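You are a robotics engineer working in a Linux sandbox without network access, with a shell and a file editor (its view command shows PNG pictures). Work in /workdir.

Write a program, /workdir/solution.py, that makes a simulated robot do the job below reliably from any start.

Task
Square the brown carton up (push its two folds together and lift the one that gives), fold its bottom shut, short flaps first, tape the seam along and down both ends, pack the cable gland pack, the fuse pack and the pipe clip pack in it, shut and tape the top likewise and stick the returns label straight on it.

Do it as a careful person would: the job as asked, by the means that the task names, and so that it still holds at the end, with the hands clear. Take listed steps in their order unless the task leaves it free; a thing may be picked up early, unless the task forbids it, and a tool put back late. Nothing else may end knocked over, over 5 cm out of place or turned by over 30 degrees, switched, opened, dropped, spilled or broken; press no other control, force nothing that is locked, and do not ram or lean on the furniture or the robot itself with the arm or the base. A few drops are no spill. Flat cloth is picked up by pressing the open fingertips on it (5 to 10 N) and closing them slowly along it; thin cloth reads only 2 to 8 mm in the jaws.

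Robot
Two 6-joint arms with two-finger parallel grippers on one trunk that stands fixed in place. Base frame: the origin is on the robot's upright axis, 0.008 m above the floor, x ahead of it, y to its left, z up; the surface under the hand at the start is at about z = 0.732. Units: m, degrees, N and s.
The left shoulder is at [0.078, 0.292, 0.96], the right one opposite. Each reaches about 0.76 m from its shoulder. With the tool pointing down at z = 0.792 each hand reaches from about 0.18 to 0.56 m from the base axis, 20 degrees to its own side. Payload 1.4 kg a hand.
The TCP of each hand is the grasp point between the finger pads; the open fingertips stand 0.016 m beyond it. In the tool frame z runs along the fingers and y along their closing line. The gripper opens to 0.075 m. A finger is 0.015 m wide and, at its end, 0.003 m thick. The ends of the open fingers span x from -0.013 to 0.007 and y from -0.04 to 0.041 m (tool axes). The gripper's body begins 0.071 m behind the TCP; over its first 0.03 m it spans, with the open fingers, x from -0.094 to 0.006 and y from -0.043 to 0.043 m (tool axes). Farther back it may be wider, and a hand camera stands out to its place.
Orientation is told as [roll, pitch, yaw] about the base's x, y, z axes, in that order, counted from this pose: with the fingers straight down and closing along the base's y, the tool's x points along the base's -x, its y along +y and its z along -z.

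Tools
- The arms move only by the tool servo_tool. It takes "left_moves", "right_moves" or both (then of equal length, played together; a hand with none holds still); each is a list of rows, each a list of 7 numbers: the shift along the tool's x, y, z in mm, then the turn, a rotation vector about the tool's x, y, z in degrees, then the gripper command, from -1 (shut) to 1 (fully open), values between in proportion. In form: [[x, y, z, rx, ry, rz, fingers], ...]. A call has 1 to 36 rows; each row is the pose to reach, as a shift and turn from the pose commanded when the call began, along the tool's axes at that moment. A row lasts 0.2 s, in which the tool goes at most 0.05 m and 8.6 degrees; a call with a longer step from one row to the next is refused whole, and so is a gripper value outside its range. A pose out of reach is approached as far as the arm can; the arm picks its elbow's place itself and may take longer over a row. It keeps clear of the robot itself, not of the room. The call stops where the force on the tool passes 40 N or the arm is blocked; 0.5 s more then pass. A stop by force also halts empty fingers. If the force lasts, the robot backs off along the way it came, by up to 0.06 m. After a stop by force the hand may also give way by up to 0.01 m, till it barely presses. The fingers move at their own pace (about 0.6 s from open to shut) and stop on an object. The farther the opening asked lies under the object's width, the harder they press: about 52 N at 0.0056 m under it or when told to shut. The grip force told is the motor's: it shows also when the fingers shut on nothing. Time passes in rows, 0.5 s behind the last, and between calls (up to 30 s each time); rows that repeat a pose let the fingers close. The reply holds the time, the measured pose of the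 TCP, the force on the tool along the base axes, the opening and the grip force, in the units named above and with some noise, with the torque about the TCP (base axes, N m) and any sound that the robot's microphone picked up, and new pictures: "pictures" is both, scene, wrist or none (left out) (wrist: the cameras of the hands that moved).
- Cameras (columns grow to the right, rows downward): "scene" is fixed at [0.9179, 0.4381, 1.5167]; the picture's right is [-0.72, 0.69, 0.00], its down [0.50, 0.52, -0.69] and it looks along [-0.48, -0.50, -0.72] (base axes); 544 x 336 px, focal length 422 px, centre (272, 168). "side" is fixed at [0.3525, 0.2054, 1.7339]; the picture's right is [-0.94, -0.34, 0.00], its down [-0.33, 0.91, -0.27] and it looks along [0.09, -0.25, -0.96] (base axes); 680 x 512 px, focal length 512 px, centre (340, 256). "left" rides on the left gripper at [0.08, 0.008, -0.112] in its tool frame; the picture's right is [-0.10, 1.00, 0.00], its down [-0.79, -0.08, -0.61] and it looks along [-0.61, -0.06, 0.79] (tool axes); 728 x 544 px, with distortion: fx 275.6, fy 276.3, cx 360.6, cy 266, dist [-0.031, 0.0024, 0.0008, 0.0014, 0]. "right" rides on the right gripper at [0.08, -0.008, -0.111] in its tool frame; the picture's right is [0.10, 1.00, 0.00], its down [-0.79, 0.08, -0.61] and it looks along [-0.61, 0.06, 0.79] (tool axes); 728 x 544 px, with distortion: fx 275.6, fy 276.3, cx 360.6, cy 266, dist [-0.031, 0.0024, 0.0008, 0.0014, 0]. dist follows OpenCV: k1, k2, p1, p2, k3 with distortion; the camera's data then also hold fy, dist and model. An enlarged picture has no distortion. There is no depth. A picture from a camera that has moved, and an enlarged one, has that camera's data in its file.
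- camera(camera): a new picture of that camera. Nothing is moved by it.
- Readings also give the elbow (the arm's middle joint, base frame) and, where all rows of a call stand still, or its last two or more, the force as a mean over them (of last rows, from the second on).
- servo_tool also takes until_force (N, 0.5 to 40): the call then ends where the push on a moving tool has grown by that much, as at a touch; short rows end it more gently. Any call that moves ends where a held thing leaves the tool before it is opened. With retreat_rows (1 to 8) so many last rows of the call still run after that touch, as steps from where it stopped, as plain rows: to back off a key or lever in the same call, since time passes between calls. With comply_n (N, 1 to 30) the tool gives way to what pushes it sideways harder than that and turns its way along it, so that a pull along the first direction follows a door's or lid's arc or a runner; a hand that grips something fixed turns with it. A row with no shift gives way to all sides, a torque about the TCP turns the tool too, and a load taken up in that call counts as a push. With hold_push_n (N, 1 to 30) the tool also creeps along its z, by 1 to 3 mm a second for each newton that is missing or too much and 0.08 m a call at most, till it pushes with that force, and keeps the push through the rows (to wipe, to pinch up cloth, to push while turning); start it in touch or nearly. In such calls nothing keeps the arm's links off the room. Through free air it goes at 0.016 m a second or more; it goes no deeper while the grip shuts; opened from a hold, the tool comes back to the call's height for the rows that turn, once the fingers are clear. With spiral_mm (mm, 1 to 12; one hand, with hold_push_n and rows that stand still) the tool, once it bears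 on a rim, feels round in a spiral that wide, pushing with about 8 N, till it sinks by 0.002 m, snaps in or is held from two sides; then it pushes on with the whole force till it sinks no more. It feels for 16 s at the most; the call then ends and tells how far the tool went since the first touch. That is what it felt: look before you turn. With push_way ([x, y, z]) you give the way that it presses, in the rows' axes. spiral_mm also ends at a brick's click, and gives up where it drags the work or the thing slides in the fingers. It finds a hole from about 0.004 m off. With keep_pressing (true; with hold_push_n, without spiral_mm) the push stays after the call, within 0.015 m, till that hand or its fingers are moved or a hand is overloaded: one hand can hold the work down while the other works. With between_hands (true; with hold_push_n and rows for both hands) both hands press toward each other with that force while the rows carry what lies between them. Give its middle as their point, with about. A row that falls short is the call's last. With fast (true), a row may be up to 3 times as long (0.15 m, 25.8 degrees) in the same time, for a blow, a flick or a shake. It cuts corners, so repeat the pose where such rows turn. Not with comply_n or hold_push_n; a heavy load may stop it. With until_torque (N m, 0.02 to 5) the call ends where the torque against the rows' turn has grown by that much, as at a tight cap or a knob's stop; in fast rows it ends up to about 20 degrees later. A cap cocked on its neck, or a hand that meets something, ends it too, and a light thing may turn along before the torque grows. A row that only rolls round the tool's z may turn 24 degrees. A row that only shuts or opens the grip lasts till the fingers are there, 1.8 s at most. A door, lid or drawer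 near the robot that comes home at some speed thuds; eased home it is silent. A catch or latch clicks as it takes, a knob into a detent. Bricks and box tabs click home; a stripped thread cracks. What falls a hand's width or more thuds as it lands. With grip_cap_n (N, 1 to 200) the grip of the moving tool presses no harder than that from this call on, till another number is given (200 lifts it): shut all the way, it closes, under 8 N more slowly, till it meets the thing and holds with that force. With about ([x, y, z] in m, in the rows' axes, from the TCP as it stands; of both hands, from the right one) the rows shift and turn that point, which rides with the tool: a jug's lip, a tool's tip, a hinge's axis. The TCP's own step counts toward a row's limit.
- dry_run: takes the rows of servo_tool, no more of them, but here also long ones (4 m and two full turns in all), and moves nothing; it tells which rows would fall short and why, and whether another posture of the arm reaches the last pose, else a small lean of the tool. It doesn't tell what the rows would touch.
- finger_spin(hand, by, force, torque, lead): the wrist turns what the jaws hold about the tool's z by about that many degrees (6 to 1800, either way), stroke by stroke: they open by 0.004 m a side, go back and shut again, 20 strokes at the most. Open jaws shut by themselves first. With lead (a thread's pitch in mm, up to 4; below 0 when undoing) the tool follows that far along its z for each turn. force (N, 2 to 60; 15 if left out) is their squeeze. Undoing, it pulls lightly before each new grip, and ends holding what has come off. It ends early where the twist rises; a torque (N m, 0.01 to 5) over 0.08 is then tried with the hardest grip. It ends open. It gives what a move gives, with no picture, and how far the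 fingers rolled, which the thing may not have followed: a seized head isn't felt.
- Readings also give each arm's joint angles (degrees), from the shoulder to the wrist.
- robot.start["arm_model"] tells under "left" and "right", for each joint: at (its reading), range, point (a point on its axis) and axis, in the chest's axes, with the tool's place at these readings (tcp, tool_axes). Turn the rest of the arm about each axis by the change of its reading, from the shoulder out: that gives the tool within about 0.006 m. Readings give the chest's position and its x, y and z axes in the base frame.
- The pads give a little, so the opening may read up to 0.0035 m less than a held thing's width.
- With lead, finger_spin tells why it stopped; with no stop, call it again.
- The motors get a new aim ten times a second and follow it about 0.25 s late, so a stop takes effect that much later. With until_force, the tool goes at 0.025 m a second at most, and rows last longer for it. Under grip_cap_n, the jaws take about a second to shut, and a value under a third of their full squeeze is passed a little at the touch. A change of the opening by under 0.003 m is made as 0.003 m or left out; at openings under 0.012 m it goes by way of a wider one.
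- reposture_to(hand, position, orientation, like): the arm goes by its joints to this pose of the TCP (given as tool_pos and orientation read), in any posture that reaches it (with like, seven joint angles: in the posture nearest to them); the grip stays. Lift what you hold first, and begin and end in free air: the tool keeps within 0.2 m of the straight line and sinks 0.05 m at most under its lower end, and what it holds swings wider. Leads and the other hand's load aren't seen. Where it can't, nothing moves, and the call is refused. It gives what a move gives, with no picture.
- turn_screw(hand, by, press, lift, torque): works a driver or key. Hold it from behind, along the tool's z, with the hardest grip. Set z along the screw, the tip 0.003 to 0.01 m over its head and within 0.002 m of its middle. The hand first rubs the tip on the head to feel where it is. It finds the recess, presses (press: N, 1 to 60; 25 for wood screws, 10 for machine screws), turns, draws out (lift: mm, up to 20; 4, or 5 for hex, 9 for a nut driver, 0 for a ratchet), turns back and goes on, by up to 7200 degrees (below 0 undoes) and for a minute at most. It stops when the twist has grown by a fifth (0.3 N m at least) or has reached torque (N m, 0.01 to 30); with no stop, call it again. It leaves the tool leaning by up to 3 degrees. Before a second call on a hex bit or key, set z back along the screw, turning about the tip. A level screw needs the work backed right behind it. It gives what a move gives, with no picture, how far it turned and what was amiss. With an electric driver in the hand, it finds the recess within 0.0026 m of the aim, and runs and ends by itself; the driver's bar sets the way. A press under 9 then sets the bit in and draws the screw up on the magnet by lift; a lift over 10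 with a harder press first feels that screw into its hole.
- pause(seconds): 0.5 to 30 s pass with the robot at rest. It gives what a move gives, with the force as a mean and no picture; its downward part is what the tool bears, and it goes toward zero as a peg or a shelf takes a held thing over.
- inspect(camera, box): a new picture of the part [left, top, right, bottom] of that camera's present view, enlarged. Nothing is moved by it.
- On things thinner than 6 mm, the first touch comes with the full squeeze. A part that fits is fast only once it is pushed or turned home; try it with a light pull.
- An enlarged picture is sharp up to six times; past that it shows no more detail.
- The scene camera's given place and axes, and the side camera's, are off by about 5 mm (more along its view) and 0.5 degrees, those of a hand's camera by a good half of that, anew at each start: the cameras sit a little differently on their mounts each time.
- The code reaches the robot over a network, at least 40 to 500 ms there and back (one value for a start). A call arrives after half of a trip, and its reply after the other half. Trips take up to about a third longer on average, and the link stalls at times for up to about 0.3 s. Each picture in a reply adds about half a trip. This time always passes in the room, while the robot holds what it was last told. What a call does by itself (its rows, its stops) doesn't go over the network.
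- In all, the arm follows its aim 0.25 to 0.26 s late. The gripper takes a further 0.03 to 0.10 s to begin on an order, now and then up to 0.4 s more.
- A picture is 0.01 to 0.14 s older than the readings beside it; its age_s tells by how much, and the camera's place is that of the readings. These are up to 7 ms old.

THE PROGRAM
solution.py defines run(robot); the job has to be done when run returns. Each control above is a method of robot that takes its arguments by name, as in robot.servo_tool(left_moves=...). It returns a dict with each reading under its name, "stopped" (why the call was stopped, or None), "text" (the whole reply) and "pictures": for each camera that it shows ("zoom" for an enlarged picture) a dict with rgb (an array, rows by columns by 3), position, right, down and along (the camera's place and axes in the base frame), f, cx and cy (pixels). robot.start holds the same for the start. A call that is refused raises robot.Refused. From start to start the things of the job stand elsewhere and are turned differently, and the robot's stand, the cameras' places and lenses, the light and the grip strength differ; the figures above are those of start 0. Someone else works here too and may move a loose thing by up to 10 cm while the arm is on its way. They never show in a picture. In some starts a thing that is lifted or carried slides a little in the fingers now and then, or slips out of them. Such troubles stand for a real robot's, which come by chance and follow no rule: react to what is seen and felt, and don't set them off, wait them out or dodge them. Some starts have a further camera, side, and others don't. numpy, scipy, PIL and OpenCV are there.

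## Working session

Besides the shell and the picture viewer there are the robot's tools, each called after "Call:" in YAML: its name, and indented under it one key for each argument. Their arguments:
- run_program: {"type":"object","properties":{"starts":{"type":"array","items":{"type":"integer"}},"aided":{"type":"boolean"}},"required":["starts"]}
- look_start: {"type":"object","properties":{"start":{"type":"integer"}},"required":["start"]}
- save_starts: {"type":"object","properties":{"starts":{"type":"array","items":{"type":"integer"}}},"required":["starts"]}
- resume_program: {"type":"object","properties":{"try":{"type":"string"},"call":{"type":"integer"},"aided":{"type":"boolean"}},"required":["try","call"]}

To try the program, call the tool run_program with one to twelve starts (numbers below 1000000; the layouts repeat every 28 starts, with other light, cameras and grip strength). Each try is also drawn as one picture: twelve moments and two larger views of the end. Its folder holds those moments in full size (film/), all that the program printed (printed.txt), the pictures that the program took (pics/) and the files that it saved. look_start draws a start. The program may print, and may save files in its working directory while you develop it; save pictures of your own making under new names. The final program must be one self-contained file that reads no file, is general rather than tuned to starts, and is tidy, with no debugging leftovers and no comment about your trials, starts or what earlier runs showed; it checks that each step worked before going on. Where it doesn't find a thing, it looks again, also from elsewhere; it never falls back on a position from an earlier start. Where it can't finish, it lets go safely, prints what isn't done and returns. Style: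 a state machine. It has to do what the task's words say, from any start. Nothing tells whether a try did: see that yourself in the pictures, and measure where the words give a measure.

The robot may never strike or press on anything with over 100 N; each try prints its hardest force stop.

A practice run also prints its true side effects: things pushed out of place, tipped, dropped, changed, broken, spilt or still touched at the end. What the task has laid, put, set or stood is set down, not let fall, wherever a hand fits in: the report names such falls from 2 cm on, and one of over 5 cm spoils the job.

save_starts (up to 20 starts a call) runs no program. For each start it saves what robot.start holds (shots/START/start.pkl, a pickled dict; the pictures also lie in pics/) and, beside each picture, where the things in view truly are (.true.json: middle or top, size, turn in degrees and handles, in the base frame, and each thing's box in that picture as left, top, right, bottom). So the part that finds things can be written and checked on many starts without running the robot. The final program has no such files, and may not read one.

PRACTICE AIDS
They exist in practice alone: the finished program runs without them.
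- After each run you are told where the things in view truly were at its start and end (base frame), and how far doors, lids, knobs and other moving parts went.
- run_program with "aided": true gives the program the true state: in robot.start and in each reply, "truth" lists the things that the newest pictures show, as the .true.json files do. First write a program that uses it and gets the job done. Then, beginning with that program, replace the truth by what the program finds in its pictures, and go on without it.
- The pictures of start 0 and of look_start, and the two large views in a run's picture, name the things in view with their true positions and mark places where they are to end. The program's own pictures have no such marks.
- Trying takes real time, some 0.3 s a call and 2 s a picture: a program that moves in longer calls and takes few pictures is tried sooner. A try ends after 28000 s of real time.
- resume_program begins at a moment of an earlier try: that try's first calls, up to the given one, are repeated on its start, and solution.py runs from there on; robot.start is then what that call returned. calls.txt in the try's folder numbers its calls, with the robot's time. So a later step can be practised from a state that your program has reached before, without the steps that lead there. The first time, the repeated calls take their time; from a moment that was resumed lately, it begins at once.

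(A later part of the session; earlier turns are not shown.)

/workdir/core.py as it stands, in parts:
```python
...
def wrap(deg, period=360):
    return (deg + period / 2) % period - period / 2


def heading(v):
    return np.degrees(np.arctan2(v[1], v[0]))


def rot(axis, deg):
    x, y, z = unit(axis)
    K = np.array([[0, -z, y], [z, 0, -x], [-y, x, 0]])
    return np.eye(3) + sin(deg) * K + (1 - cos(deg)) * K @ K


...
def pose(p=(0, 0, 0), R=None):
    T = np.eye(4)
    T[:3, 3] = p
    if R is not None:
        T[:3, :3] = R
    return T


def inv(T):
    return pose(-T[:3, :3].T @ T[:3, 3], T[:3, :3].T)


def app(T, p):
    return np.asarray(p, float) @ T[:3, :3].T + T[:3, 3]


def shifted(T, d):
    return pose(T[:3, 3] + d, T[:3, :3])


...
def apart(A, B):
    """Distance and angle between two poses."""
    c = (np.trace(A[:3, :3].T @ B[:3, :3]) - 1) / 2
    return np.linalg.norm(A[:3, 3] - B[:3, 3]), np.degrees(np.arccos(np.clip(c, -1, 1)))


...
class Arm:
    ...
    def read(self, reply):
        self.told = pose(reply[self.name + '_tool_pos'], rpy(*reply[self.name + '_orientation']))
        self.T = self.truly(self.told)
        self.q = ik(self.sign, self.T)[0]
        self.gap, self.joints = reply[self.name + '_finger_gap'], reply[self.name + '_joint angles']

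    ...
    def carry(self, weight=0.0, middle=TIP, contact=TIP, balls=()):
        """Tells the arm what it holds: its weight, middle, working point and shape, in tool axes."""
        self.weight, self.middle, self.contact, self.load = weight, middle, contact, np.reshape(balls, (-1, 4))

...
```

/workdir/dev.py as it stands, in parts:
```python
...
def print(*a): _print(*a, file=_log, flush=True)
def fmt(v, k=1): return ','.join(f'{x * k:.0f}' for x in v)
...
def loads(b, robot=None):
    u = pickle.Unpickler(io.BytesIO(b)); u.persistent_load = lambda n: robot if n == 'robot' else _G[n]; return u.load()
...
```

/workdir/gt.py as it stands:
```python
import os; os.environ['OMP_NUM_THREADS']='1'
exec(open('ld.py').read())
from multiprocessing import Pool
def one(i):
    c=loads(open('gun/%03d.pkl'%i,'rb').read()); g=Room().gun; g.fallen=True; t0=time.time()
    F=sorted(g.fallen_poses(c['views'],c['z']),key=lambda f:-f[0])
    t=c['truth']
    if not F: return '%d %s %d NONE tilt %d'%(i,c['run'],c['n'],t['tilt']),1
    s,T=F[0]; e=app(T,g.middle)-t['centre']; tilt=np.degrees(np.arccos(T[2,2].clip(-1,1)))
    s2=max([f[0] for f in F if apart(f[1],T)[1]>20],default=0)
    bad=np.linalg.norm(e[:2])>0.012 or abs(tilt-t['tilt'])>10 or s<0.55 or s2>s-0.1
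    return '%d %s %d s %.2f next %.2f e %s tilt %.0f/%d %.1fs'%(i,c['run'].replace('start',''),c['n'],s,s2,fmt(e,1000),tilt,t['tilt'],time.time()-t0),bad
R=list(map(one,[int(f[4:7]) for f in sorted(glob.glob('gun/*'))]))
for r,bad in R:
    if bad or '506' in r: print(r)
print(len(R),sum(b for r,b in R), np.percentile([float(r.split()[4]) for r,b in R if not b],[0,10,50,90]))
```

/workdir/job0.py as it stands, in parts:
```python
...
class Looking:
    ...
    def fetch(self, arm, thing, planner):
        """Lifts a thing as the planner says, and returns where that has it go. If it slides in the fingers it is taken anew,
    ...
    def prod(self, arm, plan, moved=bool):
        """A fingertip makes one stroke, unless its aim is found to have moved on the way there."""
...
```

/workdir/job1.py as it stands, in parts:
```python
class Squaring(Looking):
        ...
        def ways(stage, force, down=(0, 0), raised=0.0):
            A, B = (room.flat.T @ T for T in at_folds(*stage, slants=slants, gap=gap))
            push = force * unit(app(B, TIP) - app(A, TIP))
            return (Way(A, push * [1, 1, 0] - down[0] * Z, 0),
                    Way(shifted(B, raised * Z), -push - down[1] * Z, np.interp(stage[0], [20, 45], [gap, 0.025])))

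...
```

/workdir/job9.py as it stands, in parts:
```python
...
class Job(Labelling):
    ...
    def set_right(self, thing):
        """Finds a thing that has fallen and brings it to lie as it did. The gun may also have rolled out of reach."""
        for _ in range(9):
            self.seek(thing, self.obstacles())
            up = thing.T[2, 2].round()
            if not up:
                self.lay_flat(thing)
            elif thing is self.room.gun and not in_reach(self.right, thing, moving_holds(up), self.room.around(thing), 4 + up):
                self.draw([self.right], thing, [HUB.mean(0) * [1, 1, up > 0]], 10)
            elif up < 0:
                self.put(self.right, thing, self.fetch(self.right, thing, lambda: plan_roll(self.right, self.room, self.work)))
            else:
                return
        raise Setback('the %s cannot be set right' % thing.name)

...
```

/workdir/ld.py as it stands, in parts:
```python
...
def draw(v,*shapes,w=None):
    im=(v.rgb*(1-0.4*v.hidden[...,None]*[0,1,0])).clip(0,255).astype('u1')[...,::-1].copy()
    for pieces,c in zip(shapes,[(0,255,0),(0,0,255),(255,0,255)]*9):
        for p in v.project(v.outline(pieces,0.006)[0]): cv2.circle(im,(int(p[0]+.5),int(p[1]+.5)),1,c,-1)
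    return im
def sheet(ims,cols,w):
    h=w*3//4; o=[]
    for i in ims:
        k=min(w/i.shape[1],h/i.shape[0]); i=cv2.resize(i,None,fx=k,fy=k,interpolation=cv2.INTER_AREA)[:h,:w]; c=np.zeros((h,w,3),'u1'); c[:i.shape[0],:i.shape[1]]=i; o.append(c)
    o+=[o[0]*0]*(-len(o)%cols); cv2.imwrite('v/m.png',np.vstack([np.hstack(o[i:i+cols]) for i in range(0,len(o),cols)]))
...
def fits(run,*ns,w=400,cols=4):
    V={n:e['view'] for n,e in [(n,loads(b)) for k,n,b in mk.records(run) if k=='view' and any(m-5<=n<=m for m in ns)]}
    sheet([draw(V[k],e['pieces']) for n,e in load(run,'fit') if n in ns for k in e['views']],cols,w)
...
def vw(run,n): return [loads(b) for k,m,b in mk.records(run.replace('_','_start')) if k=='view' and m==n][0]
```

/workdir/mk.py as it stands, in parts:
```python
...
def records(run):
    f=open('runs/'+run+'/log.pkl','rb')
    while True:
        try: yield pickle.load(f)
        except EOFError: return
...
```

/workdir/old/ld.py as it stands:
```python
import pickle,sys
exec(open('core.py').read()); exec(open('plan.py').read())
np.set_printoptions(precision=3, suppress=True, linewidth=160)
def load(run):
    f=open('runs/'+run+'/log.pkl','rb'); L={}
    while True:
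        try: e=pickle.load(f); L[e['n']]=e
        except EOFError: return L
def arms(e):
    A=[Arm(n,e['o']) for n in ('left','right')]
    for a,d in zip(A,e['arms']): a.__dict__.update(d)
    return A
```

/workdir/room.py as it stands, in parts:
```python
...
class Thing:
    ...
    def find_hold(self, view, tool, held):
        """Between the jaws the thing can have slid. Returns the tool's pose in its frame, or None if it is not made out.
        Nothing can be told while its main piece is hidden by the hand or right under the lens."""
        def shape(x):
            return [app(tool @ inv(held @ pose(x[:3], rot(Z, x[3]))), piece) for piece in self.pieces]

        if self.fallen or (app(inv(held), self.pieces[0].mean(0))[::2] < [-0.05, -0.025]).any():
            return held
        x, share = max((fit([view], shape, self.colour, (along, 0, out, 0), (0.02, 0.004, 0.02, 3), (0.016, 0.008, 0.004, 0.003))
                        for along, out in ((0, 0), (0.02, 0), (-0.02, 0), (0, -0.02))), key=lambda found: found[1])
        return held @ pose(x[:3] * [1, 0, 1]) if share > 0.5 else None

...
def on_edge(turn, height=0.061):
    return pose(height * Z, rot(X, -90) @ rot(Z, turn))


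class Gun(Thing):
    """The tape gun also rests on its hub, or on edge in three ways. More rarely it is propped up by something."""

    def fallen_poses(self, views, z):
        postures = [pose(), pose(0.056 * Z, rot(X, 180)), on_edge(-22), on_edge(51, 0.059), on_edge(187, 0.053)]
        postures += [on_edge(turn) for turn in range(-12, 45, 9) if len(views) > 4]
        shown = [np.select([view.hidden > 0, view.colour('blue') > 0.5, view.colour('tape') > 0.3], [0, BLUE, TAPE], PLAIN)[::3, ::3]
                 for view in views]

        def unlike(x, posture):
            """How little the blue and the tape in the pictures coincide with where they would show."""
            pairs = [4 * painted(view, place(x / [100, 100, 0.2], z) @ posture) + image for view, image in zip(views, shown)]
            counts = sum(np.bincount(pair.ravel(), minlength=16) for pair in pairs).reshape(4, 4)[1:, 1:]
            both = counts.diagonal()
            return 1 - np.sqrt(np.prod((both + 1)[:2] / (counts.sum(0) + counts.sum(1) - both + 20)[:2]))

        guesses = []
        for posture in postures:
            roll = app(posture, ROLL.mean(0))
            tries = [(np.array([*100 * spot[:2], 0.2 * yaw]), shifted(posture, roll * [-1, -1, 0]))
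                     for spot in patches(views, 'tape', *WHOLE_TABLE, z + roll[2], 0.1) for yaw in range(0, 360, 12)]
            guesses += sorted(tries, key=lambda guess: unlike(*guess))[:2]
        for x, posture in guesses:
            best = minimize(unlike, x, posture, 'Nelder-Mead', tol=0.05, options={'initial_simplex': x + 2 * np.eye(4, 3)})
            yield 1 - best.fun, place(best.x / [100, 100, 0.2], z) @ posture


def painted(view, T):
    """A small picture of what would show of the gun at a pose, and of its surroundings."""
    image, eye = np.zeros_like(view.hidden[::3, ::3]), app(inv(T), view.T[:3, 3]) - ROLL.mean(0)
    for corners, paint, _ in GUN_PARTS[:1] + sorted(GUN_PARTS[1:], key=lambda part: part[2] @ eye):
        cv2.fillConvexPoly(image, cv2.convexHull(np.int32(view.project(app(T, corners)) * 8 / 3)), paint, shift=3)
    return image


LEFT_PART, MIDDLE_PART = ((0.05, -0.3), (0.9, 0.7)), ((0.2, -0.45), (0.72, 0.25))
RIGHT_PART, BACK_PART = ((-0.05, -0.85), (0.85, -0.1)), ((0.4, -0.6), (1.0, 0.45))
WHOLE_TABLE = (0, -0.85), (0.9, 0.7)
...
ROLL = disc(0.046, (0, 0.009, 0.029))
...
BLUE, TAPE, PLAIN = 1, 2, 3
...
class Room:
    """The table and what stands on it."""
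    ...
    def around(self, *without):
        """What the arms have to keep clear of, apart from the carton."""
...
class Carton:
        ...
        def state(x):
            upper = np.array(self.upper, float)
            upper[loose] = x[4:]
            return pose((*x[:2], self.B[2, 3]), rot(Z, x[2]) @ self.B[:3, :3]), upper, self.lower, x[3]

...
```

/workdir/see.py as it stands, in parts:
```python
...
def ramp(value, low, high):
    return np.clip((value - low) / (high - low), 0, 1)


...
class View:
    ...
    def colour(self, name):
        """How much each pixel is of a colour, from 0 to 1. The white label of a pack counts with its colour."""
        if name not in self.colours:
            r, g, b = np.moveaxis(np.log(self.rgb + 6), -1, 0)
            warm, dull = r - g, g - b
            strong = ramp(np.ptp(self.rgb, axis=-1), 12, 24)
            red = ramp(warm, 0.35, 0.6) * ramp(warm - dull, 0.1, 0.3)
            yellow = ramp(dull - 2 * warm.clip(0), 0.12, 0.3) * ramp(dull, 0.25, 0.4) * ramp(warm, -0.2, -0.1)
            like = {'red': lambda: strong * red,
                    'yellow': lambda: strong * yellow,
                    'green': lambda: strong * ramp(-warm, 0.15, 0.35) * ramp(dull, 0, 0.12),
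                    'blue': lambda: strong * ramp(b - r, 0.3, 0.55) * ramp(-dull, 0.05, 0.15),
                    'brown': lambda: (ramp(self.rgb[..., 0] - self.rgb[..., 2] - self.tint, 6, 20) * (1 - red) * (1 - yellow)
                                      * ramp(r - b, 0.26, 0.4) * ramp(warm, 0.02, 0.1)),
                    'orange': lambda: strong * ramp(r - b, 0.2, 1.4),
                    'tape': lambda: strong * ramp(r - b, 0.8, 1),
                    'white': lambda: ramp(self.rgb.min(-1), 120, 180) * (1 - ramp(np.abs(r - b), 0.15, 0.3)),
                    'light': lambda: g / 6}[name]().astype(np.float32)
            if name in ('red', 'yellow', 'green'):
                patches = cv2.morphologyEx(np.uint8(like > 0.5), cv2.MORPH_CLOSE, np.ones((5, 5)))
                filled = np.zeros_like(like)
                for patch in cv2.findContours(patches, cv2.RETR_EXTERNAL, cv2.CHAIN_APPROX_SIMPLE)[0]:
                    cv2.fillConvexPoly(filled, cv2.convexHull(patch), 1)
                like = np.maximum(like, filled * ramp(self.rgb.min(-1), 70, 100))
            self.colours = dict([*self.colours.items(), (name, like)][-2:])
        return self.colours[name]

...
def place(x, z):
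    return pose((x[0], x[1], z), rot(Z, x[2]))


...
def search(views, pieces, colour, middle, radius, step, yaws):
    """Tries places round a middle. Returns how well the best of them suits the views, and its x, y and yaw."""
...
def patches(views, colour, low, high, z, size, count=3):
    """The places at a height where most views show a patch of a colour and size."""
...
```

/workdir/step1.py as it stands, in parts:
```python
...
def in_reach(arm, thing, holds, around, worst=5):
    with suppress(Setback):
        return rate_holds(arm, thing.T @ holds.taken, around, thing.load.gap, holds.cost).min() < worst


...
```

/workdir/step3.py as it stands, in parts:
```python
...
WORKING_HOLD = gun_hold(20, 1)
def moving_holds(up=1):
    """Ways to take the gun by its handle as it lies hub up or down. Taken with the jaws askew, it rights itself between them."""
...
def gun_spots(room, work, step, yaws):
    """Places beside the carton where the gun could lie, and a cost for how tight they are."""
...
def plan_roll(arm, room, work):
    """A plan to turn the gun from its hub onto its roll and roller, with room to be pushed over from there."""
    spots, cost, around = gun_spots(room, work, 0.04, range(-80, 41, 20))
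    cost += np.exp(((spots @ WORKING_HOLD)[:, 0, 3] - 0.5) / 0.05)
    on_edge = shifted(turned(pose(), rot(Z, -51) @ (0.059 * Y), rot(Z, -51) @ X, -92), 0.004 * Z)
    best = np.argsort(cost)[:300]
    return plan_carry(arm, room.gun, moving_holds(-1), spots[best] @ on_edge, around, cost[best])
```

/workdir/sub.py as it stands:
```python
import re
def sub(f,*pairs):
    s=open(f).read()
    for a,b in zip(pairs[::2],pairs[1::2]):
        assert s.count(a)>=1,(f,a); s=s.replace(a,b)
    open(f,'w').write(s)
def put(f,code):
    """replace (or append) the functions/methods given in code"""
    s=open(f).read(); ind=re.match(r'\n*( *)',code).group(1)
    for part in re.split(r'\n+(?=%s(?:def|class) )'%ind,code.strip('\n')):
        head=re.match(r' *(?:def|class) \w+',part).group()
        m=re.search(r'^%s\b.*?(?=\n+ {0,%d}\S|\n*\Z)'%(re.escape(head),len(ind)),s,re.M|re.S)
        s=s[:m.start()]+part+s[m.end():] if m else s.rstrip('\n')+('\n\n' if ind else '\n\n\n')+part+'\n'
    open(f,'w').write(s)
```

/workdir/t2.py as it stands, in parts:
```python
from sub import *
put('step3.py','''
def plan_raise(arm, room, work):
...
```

View /workdir/v/m.png

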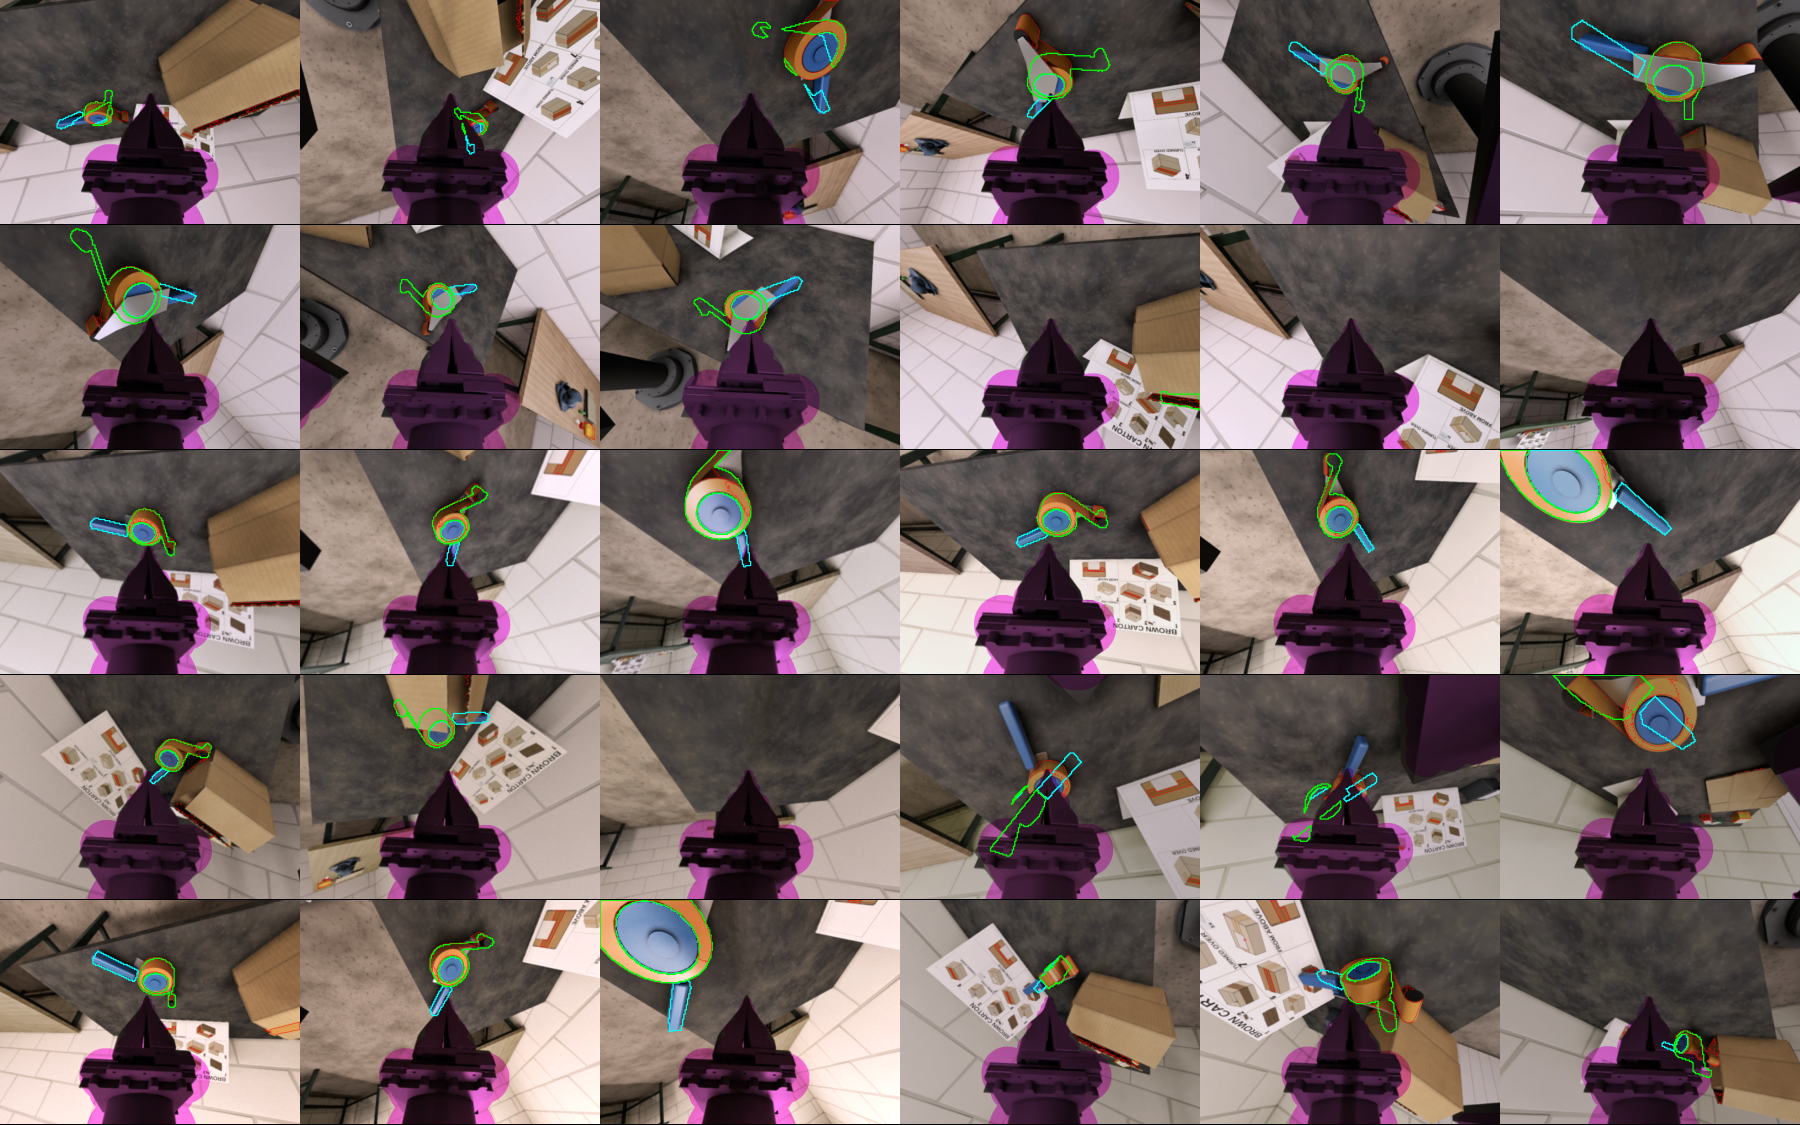

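```bash
cd /workdir && python3 - <<'EOF'
s=open('room.py').read()
a=s.index("class Gun(Thing):"); b=s.index("def painted(")
s=s[:a]+'''class Gun(Thing):
    """The tape gun also rests on its hub, or on edge in three ways. More rarely it is propped up by something."""

    def fallen_poses(self, views, z):
        postures = [pose(), pose(0.056 * Z, rot(X, 180)), on_edge(-22), on_edge(51, 0.059), on_edge(187, 0.053)]
        postures += [on_edge(turn) for turn in range(-12, 45, 9)]
        postures = [shifted(T, app(T, ROLL.mean(0)) * [-1, -1, 0]) for T in postures]
        shown, step = [paints(view) for view in views], np.array([0.02, 0.02, 10])

        def unlike(x, posture):
            """How little the blue and the tape in the pictures coincide with where they would show."""
            T = place(x * step, z) @ posture
            counts = sum(apart(view.T, T)[0] ** 2 * np.bincount((4 * painted(view, T) + image).ravel(), minlength=16)
                         for view, image in zip(views, shown)).reshape(4, 4)[1:, 1:]
            both = counts.diagonal()
            return 1 - np.sqrt(np.prod((both + 0.1)[:2] / (counts.sum(0) + counts.sum(1) - both + 8)[:2]))

        def refined(x, posture):
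            best = minimize(unlike, x, posture, 'Nelder-Mead', tol=0.03, options={'initial_simplex': x + np.eye(4, 3)})
            return 1 - best.fun, best.x, posture

        spots = [spot for colour in ('tape', 'blue') for spot in patches(views, colour, *WHOLE_TABLE, z + 0.055, 0.1)]
        guesses = [[*spot[:2], yaw] / step for spot in spots for yaw in range(0, 360, 15)]
        found = [refined(x, posture) for posture in postures[:5] for x in sorted(guesses, key=lambda x: unlike(x, posture))[:2]]
        for _, x, _ in sorted(found, key=lambda one: -one[0])[:1]:
            found += [refined(x, posture) for posture in postures]
        return [(score, place(x * step, z) @ posture) for score, x, posture in found]


def paints(view):
    """A small picture of the gun's colours. Paler brown may be glare on the tape or card before it, and is left blank."""
    masks = [view.hidden > 0] + [view.colour(name) > 0.4 for name in ('blue', 'tape', 'brown')]
    return np.select(masks, [0, BLUE, TAPE, 0], PLAIN)[::3, ::3]


'''+s[b:]
open('room.py','w').write(s)
s=open('gt.py').read()
s=s.replace("apart(f[1],T)[1]>20","apart(f[1],T)[1]>60").replace("np.linalg.norm(e[:2])>0.012","np.linalg.norm(e)>0.013")
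open('gt.py','w').write(s)
EOF
time timeout 560 python3 gt.py
```

```text
15 122_75 912 s 0.46 next 0.37 e -1,-1,-4 tilt 90/65 1.6s
16 122_75 927 s 0.51 next 0.46 e 2,-10,-24 tilt 0/65 1.9s
17 122_75 936 s 0.50 next 0.48 e -5,-3,-24 tilt 0/65 1.7s
18 122_75 945 s 0.48 next 0.40 e -1,-2,-4 tilt 90/65 1.7s
19 122_75 960 s 0.47 next 0.45 e 2,-2,-4 tilt 90/65 1.7s
67 130_78 483 s 0.65 next 0.44 e -2,-2,-3 tilt 90/66 1.9s
68 130_78 498 s 0.61 next 0.41 e 3,2,-3 tilt 90/62 1.7s
69 130_78 512 s 0.55 next 0.39 e -11,-5,5 tilt 90/56 1.6s
85 132_78 385 s 0.08 next 0.07 e 300,730,-0 tilt 180/0 1.7s
86 132_78 402 s 0.07 next 0.04 e 179,656,2 tilt 0/0 1.5s
87 132_78 419 s 0.08 next 0.06 e 181,660,2 tilt 0/0 1.5s
88 132_78 477 s 0.07 next 0.05 e 146,1168,22 tilt 90/0 2.0s
89 132_78 494 s 0.09 next 0.06 e -240,39,40 tilt 90/0 1.7s
90 132_78 511 s 0.05 next 0.05 e 302,570,22 tilt 90/0 1.5s
117 163_475 418 s 0.56 next 0.45 e 7,1,-2 tilt 90/64 1.8s
118 163_475 427 s 0.65 next 0.35 e 9,12,-8 tilt 90/64 1.8s
124 165_440 301 s 0.70 next 0.39 e -12,-0,4 tilt 90/90 1.7s
143 189_506 629 s 0.63 next 0.28 e 6,-2,-3 tilt 180/175 1.9s
144 189_506 646 s 0.65 next 0.32 e 9,-2,-3 tilt 180/176 1.9s
145 189_506 663 s 0.61 next 0.34 e 7,-6,-3 tilt 180/176 1.8s
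146 189_506 675 s 0.81 next 0.44 e 4,-3,-3 tilt 180/176 1.9s
147 189_506 685 s 0.80 next 0.33 e 4,-4,-3 tilt 180/176 1.9s
148 189_506 696 s 0.74 next 0.28 e 4,-4,-3 tilt 180/176 1.9s
132 17 [0.57 0.65 0.77 0.85]
real	3m57.152s
user	3m54.452s
sys	0m2.645s
```

```bash
cd /workdir && python3 - <<'EOF'
from sub import *
sub('room.py',"pose(0.056 * Z, rot(X, 180))","pose(0.057 * Z, rot(Y, -3) @ rot(X, 180))")
EOF
cat > t506.py <<'EOF'
import os; os.environ['OMP_NUM_THREADS']='1'
exec(open('ld.py').read())
for i in (53,82,146,148):
    c=loads(open('gun/%03d.pkl'%i,'rb').read()); g=Room().gun
    s,T=max(g.fallen_poses(c['views'],c['z']),key=lambda f:f[0]); print(i,round(s,2),fmt(app(T,g.middle)-c['truth']['centre'],1000),heading(T[:,0]).round(),c['truth']['yaw'],c['truth']['tilt'])
run='189_start506'
job=state(run,'start_tape',1)['job']; room=job.room; arm=job.right; gun=room.gun; gun.held=None; arm.carry()
for xy in ((0.52,-0.367),(0.42,-0.45)):
  out=[]
  for yaw in range(-180,180,20):
    gun.T=place([*xy,yaw],room.z)@pose(0.057 * Z, rot(Y, -3) @ rot(X, 180))
    r=in_reach(arm,gun,moving_holds(-1),room.around(gun),3)
    try: p=plan_roll(arm,room,job.work); ok='ok'
    except Setback as e: ok='NO'
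    out.append('%d:%s/%s'%(yaw,'R' if r else '-',ok))
  print(xy,' '.join(out))
EOF
timeout 500 python3 t506.py
```

```text
53 0.7 -6,-2,-0 149.0 149.0 176
82 0.69 -6,0,-1 170.0 169.0 180
146 0.83 4,-5,-3 -106.0 -107.0 176
148 0.78 5,-5,-3 -107.0 -107.0 176
(0.52, -0.367) -180:-/NO -160:-/NO -140:-/NO -120:-/NO -100:R/NO -80:R/NO -60:R/NO -40:R/NO -20:R/ok 0:R/ok 20:R/ok 40:R/ok 60:R/ok 80:R/ok 100:-/ok 120:-/ok 140:-/NO 160:-/NO
(0.42, -0.45) -180:-/ok -160:-/ok -140:-/ok -120:R/ok -100:R/NO -80:R/ok -60:R/ok -40:R/ok -20:R/ok 0:R/ok 20:R/ok 40:R/ok 60:R/ok 80:-/ok 100:-/ok 120:-/ok 140:-/ok 160:-/ok
```

```bash
cd /workdir && python3 - <<'EOF'
from sub import *
sub('step3.py',"""    spots, cost, around = gun_spots(room, work, 0.04, range(-80, 41, 20))
    cost += np.exp(((spots @ WORKING_HOLD)[:, 0, 3] - 0.5) / 0.05)
""","""    spots, cost, around = gun_spots(room, work, 0.04, range(-180, 180, 20))
    cost += np.exp(((spots @ WORKING_HOLD)[:, 0, 3] - 0.5) / 0.05) + 3 * ramp(np.abs(wrap(heading(spots[:, :, 0].T) + 20)), 60, 120)
""","best = np.argsort(cost)[:300]","best = np.argsort(cost)[:900]")
EOF
grep -n "def wrap" -A3 core.py; timeout 500 python3 t506.py | tail -2
```

```text
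51:def wrap(deg, period=360):
52-    return (deg + period / 2) % period - period / 2
53-
54-
(0.52, -0.367) -180:-/ok -160:-/ok -140:-/ok -120:-/ok -100:R/NO -80:R/NO -60:R/NO -40:R/NO -20:R/ok 0:R/ok 20:R/ok 40:R/ok 60:R/ok 80:R/ok 100:-/ok 120:-/ok 140:-/ok 160:-/ok
(0.42, -0.45) -180:-/ok -160:-/ok -140:-/ok -120:R/ok -100:R/ok -80:R/ok -60:R/ok -40:R/ok -20:R/ok 0:R/ok 20:R/ok 40:R/ok 60:R/ok 80:-/ok 100:-/ok 120:-/ok 140:-/ok 160:-/ok
```

```bash
cd /workdir && python3 - <<'EOF'
from sub import *
sub('job9.py',"""rolled out of reach.\"\"\"
        for _ in range(9):
""","""rolled out of reach.\"\"\"
        def plan():
            return plan_roll(self.right, self.room, self.work)

        def handy(up):
            with suppress(Setback):
                return in_reach(self.right, thing, moving_holds(up), self.room.around(thing), 4 + up) and (up > 0 or plan())

        for _ in range(9):
""","and not in_reach(self.right, thing, moving_holds(up), self.room.around(thing), 4 + up):","and not handy(up):",
"self.fetch(self.right, thing, lambda: plan_roll(self.right, self.room, self.work)))","self.fetch(self.right, thing, plan))")
EOF
sed -n '/def set_right/,/cannot be set right/p' job9.py; W=150 S='s/ # .*//' ./lg 189_503 54 240 " settle \| travel \| release " | cut -c1-130 | head -120
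```

```text
    def set_right(self, thing):
        """Finds a thing that has fallen and brings it to lie as it did. The gun may also have rolled out of reach."""
        def plan():
            return plan_roll(self.right, self.room, self.work)

        def handy(up):
            with suppress(Setback):
                return in_reach(self.right, thing, moving_holds(up), self.room.around(thing), 4 + up) and (up > 0 or plan())

        for _ in range(9):
            self.seek(thing, self.obstacles())
            up = thing.T[2, 2].round()
            if not up:
                self.lay_flat(thing)
            elif thing is self.room.gun and not handy(up):
                self.draw([self.right], thing, [HUB.mean(0) * [1, 1, up > 0]], 10)
            elif up < 0:
                self.put(self.right, thing, self.fetch(self.right, thing, plan))
            else:
                return
        raise Setback('the %s cannot be set right' % thing.name)
= 54 arrange 138s wall 2  @535,-312,750 y-95 t0
~ 57 carton True 3 share 0.99 ('535,-312', -95) ('542,-238,745', -95.0)
  58 travel l 505,-8,810 e 2,-0,1 F 0,-0,-0 g 75
  60 travel l 505,-8,796 e 0,-1,1 F 1,-0,-2 g 75
  61 fetch l 530,-7,753 e -0,-1,1 F 0,-0,-1 g 75
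  62 grip l 531,-8,753 e 1,-2,1 F 0,-0,-1 g 53
  63 fetch l 525,-3,765 e -5,3,-8 F -1,0,3 g 53
~ 64 hold ('-0,0,-3', '0,0,0', '526,-3,763') ('526,-7,770', 2)
  65 travel l 619,280,786 e -1,0,0 F 1,0,-2 g 53
~ 66 hold ('-1,0,-1', '0,0,0', '618,280,784') ('620,273,796', 1)
  67 put l 619,280,773 e -1,-0,1 F 2,0,-3 g 53
  68 put l 621,279,761 e 1,-1,1 F 1,1,-3 g 53
  69 release l 616,280,755 e -3,0,-5 F 1,0,-1 g 53
  70 grip l 616,280,755 e -3,1,-5 F 1,0,-1 g 75
  71 release l 591,266,807 e -2,1,-5 F -1,-0,2 g 75
~ 74 cable gland pack True 3 share 0.81 ('622,280', 30) ('620,274,763', -149.0)
  75 travel l 305,300,1020 e -2,-0,-2 F -0,-0,1 g 23
  76 travel l 721,153,812 e 2,0,3 F 1,-0,-1 g 0
  78 travel l 721,153,812 e 2,-0,3 F 1,-0,-1 g 0
  79 slide l 713,154,769 e -7,1,-10 F 1,-0,-6 g 0
  80 slide l 532,160,772 e -8,2,-7 F -5,0,-4 g 0
  81 slide l 533,162,812 e 1,2,-0 F -2,0,2 g 0
  82 travel l 306,299,1023 e -1,-1,1 F -0,-0,2 g 0
  83 travel l 454,198,898 e 3,-0,2 F 0,-0,-1 g 0
~ 86 pipe clip pack True 3 share 0.94 ('542,163', 104) ('542,162,762', 104.0)
  87 travel l 536,181,812 e -1,-1,1 F 0,-0,-1 g 75
  89 travel l 538,182,795 e 1,-2,0 F 0,-0,-2 g 75
  90 fetch l 540,167,746 e -1,1,-1 F 0,-0,-2 g 75
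  91 grip l 540,167,745 e -1,0,-2 F 0,-0,-1 g 49
  92 fetch l 538,167,767 e -3,1,-4 F -0,0,3 g 49
~ 93 hold ('3,-0,1', '0,0,0', '539,165,769') ('541,163,778', 1)
  94 travel l 562,162,786 e 2,2,1 F 1,-0,-3 g 49
~ 95 hold ('-0,0,-1', '0,0,0', '562,162,784') ('563,159,796', 1)
  96 put l 560,162,773 e 0,2,1 F 0,-0,-2 g 49
  97 settle l 558,161,770 e -2,1,-1 F 0,-0,-1 g 49
  98 settle l 560,160,769 e 0,-0,-2 F -0,-0,1 g 49
  99 settle l 558,160,769 e -2,0,-2 F -0,-0,2 g 49
  100 put l 564,158,764 e 4,-2,6 F 0,-0,-3 g 49
  101 release l 554,161,756 e -3,-0,-1 F -0,0,1 g 49
  102 grip l 555,161,756 e -3,-0,-1 F -0,-0,1 g 75
  103 release l 537,170,812 e -3,-2,-2 F -1,0,2 g 75
~ 106 pipe clip pack True 3 share 0.95 ('560,162', 150) ('559,157,762', 150.0)
  107 travel l 305,300,1023 e -2,0,1 F -0,0,-1 g 31
  108 travel l 698,18,792 e -0,1,1 F 1,-0,0 g 0
  110 travel l 698,18,792 e -0,1,1 F 1,-0,0 g 0
  111 slide l 695,18,754 e -3,1,-7 F -0,-0,-5 g 0
  112 slide l 524,81,756 e -3,5,-4 F -5,1,-5 g 0
  113 slide l 523,83,795 e -1,3,-1 F -1,0,0 g 0
  114 travel l 306,300,1025 e -2,-0,3 F -0,-0,1 g 0
  115 travel l 444,125,898 e 1,-1,2 F 1,-1,-1 g 0
~ 118 fuse pack True 3 share 0.91 ('544,77', 71) ('544,76,753', 71.0)
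  119 travel l 540,100,807 e -1,0,1 F -0,-0,-0 g 75
  121 travel l 540,88,792 e 2,1,1 F 0,-1,-3 g 75
  122 settle l 532,88,785 e -6,1,-5 F 0,-0,-1 g 75
  123 settle l 540,86,792 e 2,-1,2 F 0,-0,1 g 75
  124 settle l 539,86,789 e 1,-1,-1 F -0,0,1 g 75
  125 fetch l 542,67,746 e 2,-1,2 F 1,-1,-2 g 75
  126 settle l 543,68,744 e 2,-1,0 F -0,-0,-2 g 75
  127 grip l 538,70,742 e -2,2,-2 F 0,-0,-1 g 55
  128 fetch l 535,71,760 e -5,3,-6 F -0,0,3 g 55
~ 129 hold ('11,-0,-21', '0,0,0', '531,54,745') ('539,78,766', 1)
  130 fetch l 534,53,751 e -2,2,-5 F -0,0,2 g 55
  131 release l 537,70,763 e -3,2,-5 F -1,0,3 g 55
  132 grip l 537,70,763 e -3,2,-5 F -1,0,3 g 75
  133 release l 536,91,820 e -2,1,-3 F -1,0,3 g 75
~ 136 fuse pack True 3 share 0.86 ('541,80', 71) ('540,78,753', 71.0)
  137 travel l 540,101,807 e 1,-1,1 F 0,-0,-1 g 75
  139 travel l 536,88,792 e 1,1,1 F 1,-1,-3 g 75
  140 settle l 534,88,789 e -0,1,-1 F 0,-1,-2 g 75
  141 fetch l 539,68,746 e 3,-1,2 F 1,-1,-2 g 75
  142 settle l 538,68,745 e 2,-1,1 F 0,-1,-3 g 75
  143 grip l 536,69,743 e -0,0,-1 F 0,-1,-2 g 55
  144 fetch l 529,72,757 e -7,4,-9 F -0,-0,3 g 55
~ 145 hold ('10,-0,-24', '0,0,0', '526,55,738') ('533,81,763', 2)
  146 fetch l 531,52,757 e -1,1,-2 F -1,-0,1 g 55
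  147 release l 531,70,770 e -5,1,-4 F -0,0,3 g 55
  148 grip l 531,70,771 e -5,1,-3 F -0,-0,2 g 75
  149 release l 530,91,826 e -3,0,-3 F -1,0,3 g 75
~ 152 fuse pack True 3 share 0.86 ('535,80', 71) ('535,78,753', 71.0)
  153 travel l 532,101,806 e -1,-2,-0 F 0,0,0 g 75
  155 travel l 528,89,790 e -1,1,-1 F 0,-0,-2 g 75
  156 fetch l 534,69,747 e 3,-0,3 F 1,-1,-2 g 75
  157 settle l 531,69,744 e -0,-0,-0 F -0,-0,-2 g 75
  158 grip l 527,71,743 e -3,2,-2 F 0,-0,-2 g 55
  159 fetch l 526,72,760 e -4,2,-6 F -1,0,3 g 55
~ 160 hold ('10,0,-20', '0,0,0', '523,56,745') ('530,80,766', 0)
  161 fetch l 522,56,750 e -5,2,-6 F -1,1,3 g 55
  162 release l 526,73,765 e -5,3,-3 F 0,-0,2 g 55
  163 grip l 526,72,765 e -5,3,-3 F -0,-0,2 g 75
  164 release l 524,93,819 e -4,1,-4 F -0,0,3 g 75
~ 167 fuse pack True 3 share 0.84 ('530,82', 71) ('529,80,753', 71.0)
  168 travel l 534,100,805 e -3,-1,2 F 0,0,-1 g 75
  170 travel l 529,88,781 e -1,1,-5 F -0,-0,1 g 75
  171 settle l 529,88,786 e -1,1,-0 F -0,0,1 g 75
  172 fetch l 525,72,742 e 1,1,3 F -0,-0,-2 g 75
  173 settle l 527,69,740 e 3,-1,1 F -0,-0,-1 g 75
  174 grip l 527,69,741 e 3,-1,2 F 0,-0,-1 g 53
  175 fetch l 520,72,754 e -5,1,-8 F 0,0,3 g 53
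~ 176 hold ('14,0,-26', '0,0,0', '512,52,733') ('525,81,761', 2)
  177 fetch l 515,51,755 e -2,1,-3 F 0,-0,1 g 53
  178 release l 523,71,771 e -2,1,-4 F -0,-0,2 g 53
  179 grip l 523,71,775 e -1,0,0 F 0,-0,1 g 75
  180 release l 529,89,827 e -2,-1,-4 F -1,1,2 g 75
~ 183 fuse pack True 3 share 0.86 ('525,83', 72) ('525,81,753', 72.0)
  184 travel l 530,101,797 e -2,-1,-6 F 0,0,2 g 75
  186 travel l 527,88,786 e 1,0,-1 F -0,-0,-0 g 75
  187 fetch l 522,71,741 e 1,-1,1 F 0,-0,-2 g 75
  188 grip l 520,72,738 e -1,0,-3 F 0,-0,-2 g 53
  189 fetch l 517,73,757 e -3,2,-5 F -0,0,3 g 53
~ 190 hold ('14,0,-17', '0,0,0', '511,55,746') ('523,82,768', 1)
  191 fetch l 513,54,753 e -2,1,-3 F 0,-0,1 g 53
  192 release l 517,74,760 e -3,2,-3 F 0,-0,2 g 53
  193 grip l 519,73,761 e -2,1,-2 F -0,-0,2 g 75
  194 release l 525,91,819 e -2,-0,-0 F -0,0,2 g 75
~ 197 fuse pack True 3 share 0.86 ('524,84', 71) ('523,81,753', 71.0)
  198 travel l 529,103,800 e -1,-1,-2 F 0,0,2 g 75
  200 travel l 523,88,788 e -1,0,0 F 0,-0,-0 g 75
  201 fetch l 520,70,742 e 1,-1,2 F -0,-0,-2 g 75
  202 settle l 518,73,740 e -1,1,-0 F -0,-0,-1 g 75
  203 grip l 518,73,740 e -1,1,-1 F 0,-0,-2 g 53
```

```bash
cd /workdir && cat > t503.py <<'EOF'
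exec(open('ld.py').read())
run='189_start503'
fits(run,129,145,176,93,w=450,cols=4)
EOF
timeout 200 python3 t503.py; grep -h "hold (" runs/18[5-9]*/log.txt runs/17*/log.txt | python3 -c "
import sys,re
n=0
for l in sys.stdin:
    m=re.search(r\"hold \('([^']*)', '[^']*', '([^']*)'\) \('([^']*)'\",l)
    if not m: continue
    n+=1
    d,a,b=[[float(x) for x in g.split(',')] for g in m.groups()]
    if sum(x*x for x in d)**.5>8: print(l.strip(), round(sum((x-y)**2 for x,y in zip(a,b))**.5))
print(n)"
```

```text
~ 295 hold ('1,0,-11', '0,0,0', '662,-182,1017') ('663,-181,1015', 94) 2
~ 346 hold ('-7,0,-7', '0,0,0', '527,-486,792') ('532,-486,794', 8) 5
~ 486 hold ('15,0,3', '0,0,0', '653,122,785') ('642,133,803', 56) 24
~ 87 hold ('-1,0,-9', '0,0,0', '577,109,772') ('578,113,775', 9) 5
~ 403 hold ('8,0,33', '0,0,0', '212,-622,837') ('227,-617,826', 24) 19
~ 747 hold ('7,0,32', '0,0,0', '212,-623,836') ('228,-617,824', 24) 21
~ 443 hold ('8,0,-16', '0,0,0', '528,-142,948') ('506,-125,956', 10) 29
~ 374 hold ('-5,0,-12', '0,0,0', '200,290,767') ('217,293,770', 8) 18
~ 391 hold ('-5,0,-13', '0,0,0', '201,288,769') ('217,290,772', 15) 16
~ 441 hold ('-5,0,-10', '0,0,0', '195,286,772') ('213,289,773', 7) 18
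~ 488 hold ('13,0,2', '0,0,0', '656,122,787') ('644,133,806', 57) 25
~ 507 hold ('-3,0,10', '0,0,0', '642,123,789') ('635,130,805', 54) 19
~ 510 hold ('-3,-0,-9', '0,0,0', '528,-139,968') ('519,-122,988', 66) 28
~ 72 hold ('-3,0,-13', '0,0,0', '335,-29,758') ('342,-35,758', 1) 9
~ 175 hold ('2,0,-9', '0,0,0', '639,173,747') ('638,165,759', 2) 14
~ 412 hold ('-11,0,-17', '0,0,0', '418,280,752') ('425,271,754', 0) 12
~ 129 hold ('11,-0,-21', '0,0,0', '531,54,745') ('539,78,766', 1) 33
~ 145 hold ('10,-0,-24', '0,0,0', '526,55,738') ('533,81,763', 2) 37
~ 160 hold ('10,0,-20', '0,0,0', '523,56,745') ('530,80,766', 0) 33
~ 176 hold ('14,0,-26', '0,0,0', '512,52,733') ('525,81,761', 2) 42
~ 190 hold ('14,0,-17', '0,0,0', '511,55,746') ('523,82,768', 1) 37
~ 205 hold ('12,0,-20', '0,0,0', '507,58,739') ('518,83,762', 1) 36
~ 222 hold ('12,0,-17', '0,0,0', '508,57,750') ('519,82,772', 0) 35
~ 249 hold ('15,0,-17', '0,0,0', '503,58,745') ('515,84,766', 1) 36
~ 267 hold ('14,-0,-16', '0,0,0', '502,58,748') ('513,84,769', 1) 35
~ 285 hold ('15,-0,-19', '0,0,0', '496,56,746') ('508,83,769', 1) 37
~ 303 hold ('15,-0,-16', '0,0,0', '494,56,749') ('506,83,771', 1) 37
~ 318 hold ('15,-0,-18', '0,0,0', '492,57,747') ('504,83,769', 1) 36
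~ 333 hold ('-9,0,2', '0,0,0', '499,85,758') ('501,85,768', 1) 10
~ 358 hold ('-7,0,6', '0,0,0', '528,62,756') ('531,61,766', 1) 10
~ 505 hold ('12,0,-21', '0,0,0', '692,96,749') ('668,95,757', 1) 25
~ 444 hold ('-7,0,-19', '0,0,0', '442,219,756') ('436,220,759', 0) 7
~ 474 hold ('11,0,-24', '0,0,0', '700,91,740') ('671,96,753', 1) 32
~ 493 hold ('12,0,-26', '0,0,0', '689,92,741') ('661,97,754', 1) 31
~ 510 hold ('9,0,-26', '0,0,0', '682,91,737') ('652,97,751', 2) 34
~ 527 hold ('10,0,-24', '0,0,0', '670,90,740') ('642,97,753', 2) 32
~ 669 hold ('-1,0,-12', '0,0,0', '616,133,764') ('615,135,774', 7) 10
~ 699 hold ('0,0,-12', '0,0,0', '610,136,760') ('609,137,771', 4) 11
~ 714 hold ('-0,0,-14', '0,0,0', '610,135,764') ('609,137,775', 7) 11
~ 730 hold ('-0,0,-13', '0,0,0', '608,136,766') ('606,138,777', 6) 11
~ 749 hold ('-2,0,-14', '0,0,0', '602,138,763') ('601,140,773', 7) 10
~ 1018 hold ('2,0,-10', '0,0,0', '256,-463,793') ('259,-459,795', 3) 5
~ 647 hold ('-3,0,-11', '0,0,0', '424,-503,785') ('427,-508,782', 6) 7
~ 439 hold ('3,0,-9', '0,0,0', '468,158,782') ('472,156,787', 11) 7
~ 690 hold ('-14,0,-7', '0,0,0', '528,-461,800') ('534,-458,801', 3) 7
~ 379 hold ('-5,0,18', '0,0,0', '225,-635,823') ('238,-630,814', 15) 17
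~ 647 hold ('-8,0,-4', '0,0,0', '321,-489,799') ('328,-487,795', 2) 8
~ 737 hold ('-6,0,-10', '0,0,0', '318,-478,793') ('322,-478,790', 5) 5
~ 554 hold ('7,0,-8', '0,0,0', '189,319,769') ('207,315,767', 15) 19
919
```

View /workdir/v/m.png

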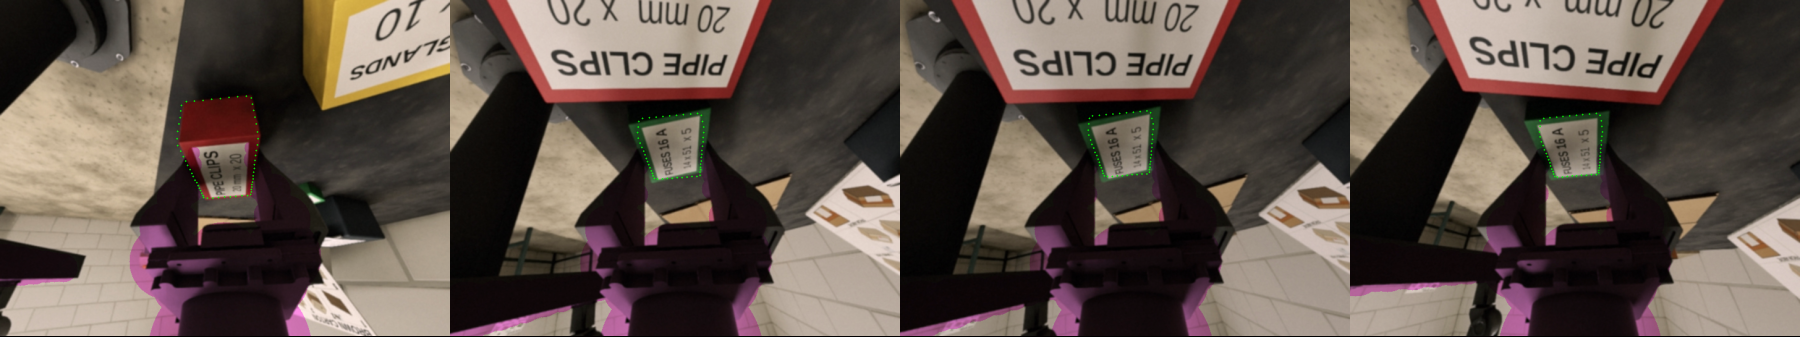

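```bash
cd /workdir && cat > t503.py <<'EOF'
exec(open('ld.py').read())
v=vw('189_503',145)['view']
c=v.colour('green')
for x in range(285,330,3): print(x,v.rgb[215,x].round(),c[215,x].round(2))
EOF
timeout 200 python3 t503.py; grep -l "hold ('12,0,-26\|hold ('-0,0,-14" runs/1[78]*/log.txt
```

```text
285 [16. 16. 11.] 0.0
288 [18. 16. 13.] 0.0
291 [16. 18. 13.] 0.0
294 [28. 53. 30.] 1.0
297 [32. 66. 33.] 1.0
300 [27. 64. 29.] 1.0
303 [28. 62. 29.] 1.0
306 [25. 60. 29.] 1.0
309 [25. 58. 26.] 1.0
312 [81. 89. 67.] 0.0
315 [136. 125. 109.] 1.0
318 [133. 122. 106.] 1.0
321 [128. 116. 100.] 1.0
324 [121. 109.  93.] 0.76
327 [120. 107.  94.] 0.8
runs/174_start449/log.txt
runs/174_start454/log.txt
```

```bash
cd /workdir && python3 - <<'EOF'
from sub import *
sub('see.py',"like = np.maximum(like, filled * ramp(self.rgb.min(-1), 70, 100))","like = cv2.morphologyEx(np.maximum(like, filled * ramp(self.rgb.min(-1), 70, 100)), cv2.MORPH_CLOSE, np.ones((5, 5)))")
sub('room.py',"""(0, -0.02))), key=lambda found: found[1])""","""(0, -0.02))),
                       key=lambda found: found[1] - 5 * np.linalg.norm(found[0][:3]))""")
EOF
cat > th.py <<'EOF'
import os,re; os.environ['OMP_NUM_THREADS']='1'
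exec(open('ld.py').read())
room=Room()
for run in sys.argv[1:]:
    L=open('runs/%s/log.txt'%run).read()
    H={int(m[1]):(np.array(m[2].split(','),float)/1000,m[3]) for m in re.finditer(r"~ (\d+) hold \('([^']*)', '[^']*', '[^']*'\) \('[^']*', (\d+)",L)}
    R={}
    for k,n,b in mk.records(run):
        if n in H and k in('view','fit'): R[k,n]=b
    out=[]
    for n,(d,tilt) in H.items():
        e=loads(R['view',n]); P=loads(R['fit',n])['pieces']
        arm=[a for a in e['arms'] if a.name==e['camera']][0]
        thing=room.gun if len(P)==2 else min(room.packs,key=lambda p:abs(np.linalg.norm(p.size)-np.linalg.norm(P[0][0]-P[0][7])))
        a=np.concatenate(thing.pieces); b=np.concatenate(P)
        Rm=Rotation.align_vectors(b-b.mean(0),a-a.mean(0))[0].as_matrix(); T=pose(b.mean(0)-Rm@a.mean(0),Rm)
        was=inv(T)@arm.T@inv(pose(d))
        r=thing.find_hold(e['view'],arm.T,was)
        d2=None if r is None else (inv(was)@r)[:3,3]
        if d2 is None or np.linalg.norm(d2-d)>0.004 or np.linalg.norm(d2)>0.012: out.append('%d%s t%s %s>%s'%(n,thing.name[0],tilt,fmt(d,1000),d2 is not None and fmt(d2,1000)))
    print(run,len(H),' | '.join(out))
EOF
timeout 550 python3 th.py 189_start503 174_start449 174_start454 185_start486 189_start505 189_start500 189_start507 189_start509
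```

```text
189_start503 35 129f t1 11,-0,-21>False | 145f t2 10,-0,-24>False | 160f t0 10,0,-20>False | 176f t2 14,0,-26>5,-0,-4 | 190f t1 14,0,-17>6,0,1 | 205f t1 12,0,-20>14,-0,-25 | 222f t0 12,0,-17>5,0,-1 | 249f t1 15,0,-17>7,-0,1 | 267f t1 14,-0,-16>7,0,2 | 285f t1 15,-0,-19>7,0,0 | 303f t1 15,-0,-16>8,0,2 | 318f t1 15,-0,-18>7,-0,-0
174_start449 22 474f t1 11,0,-24>11,-0,-24 | 493f t1 12,0,-26>11,-0,-23 | 510f t2 9,0,-26>-1,0,-3 | 527f t2 10,0,-24>10,-0,-23
174_start454 29 714p t7 -0,0,-14>-0,-0,-14 | 730p t6 -0,0,-13>-0,0,-13 | 749p t7 -2,0,-14>-2,-0,-14
185_start486 13 486p t56 15,0,3>15,0,3
189_start505 22 505f t1 12,0,-21>12,0,-21
189_start500 21 412c t0 -11,0,-17>-11,-0,-17
189_start507 20 
189_start509 18 
```

```bash
cd /workdir && cat > t503.py <<'EOF'
exec(open('ld.py').read())
ims=[]
for run,n in (('189_start503',205),('174_start449',474),('189_start505',505),('189_start500',412)):
    R={k:b for k,m,b in mk.records(run) if m==n}
    v=loads(R['view'])['view']; P=loads(R['fit'])['pieces']
    c=v.colour('yellow' if n==412 else 'green')
    ims+=[draw(v,P)[80:320,200:520],np.uint8(255*np.dstack([c,c*(1-0.5*v.hidden),c]))[80:320,200:520]]
sheet(ims[::2]+ims[1::2],4,400)
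EOF
timeout 200 python3 t503.py
```

```text
(no output)
```

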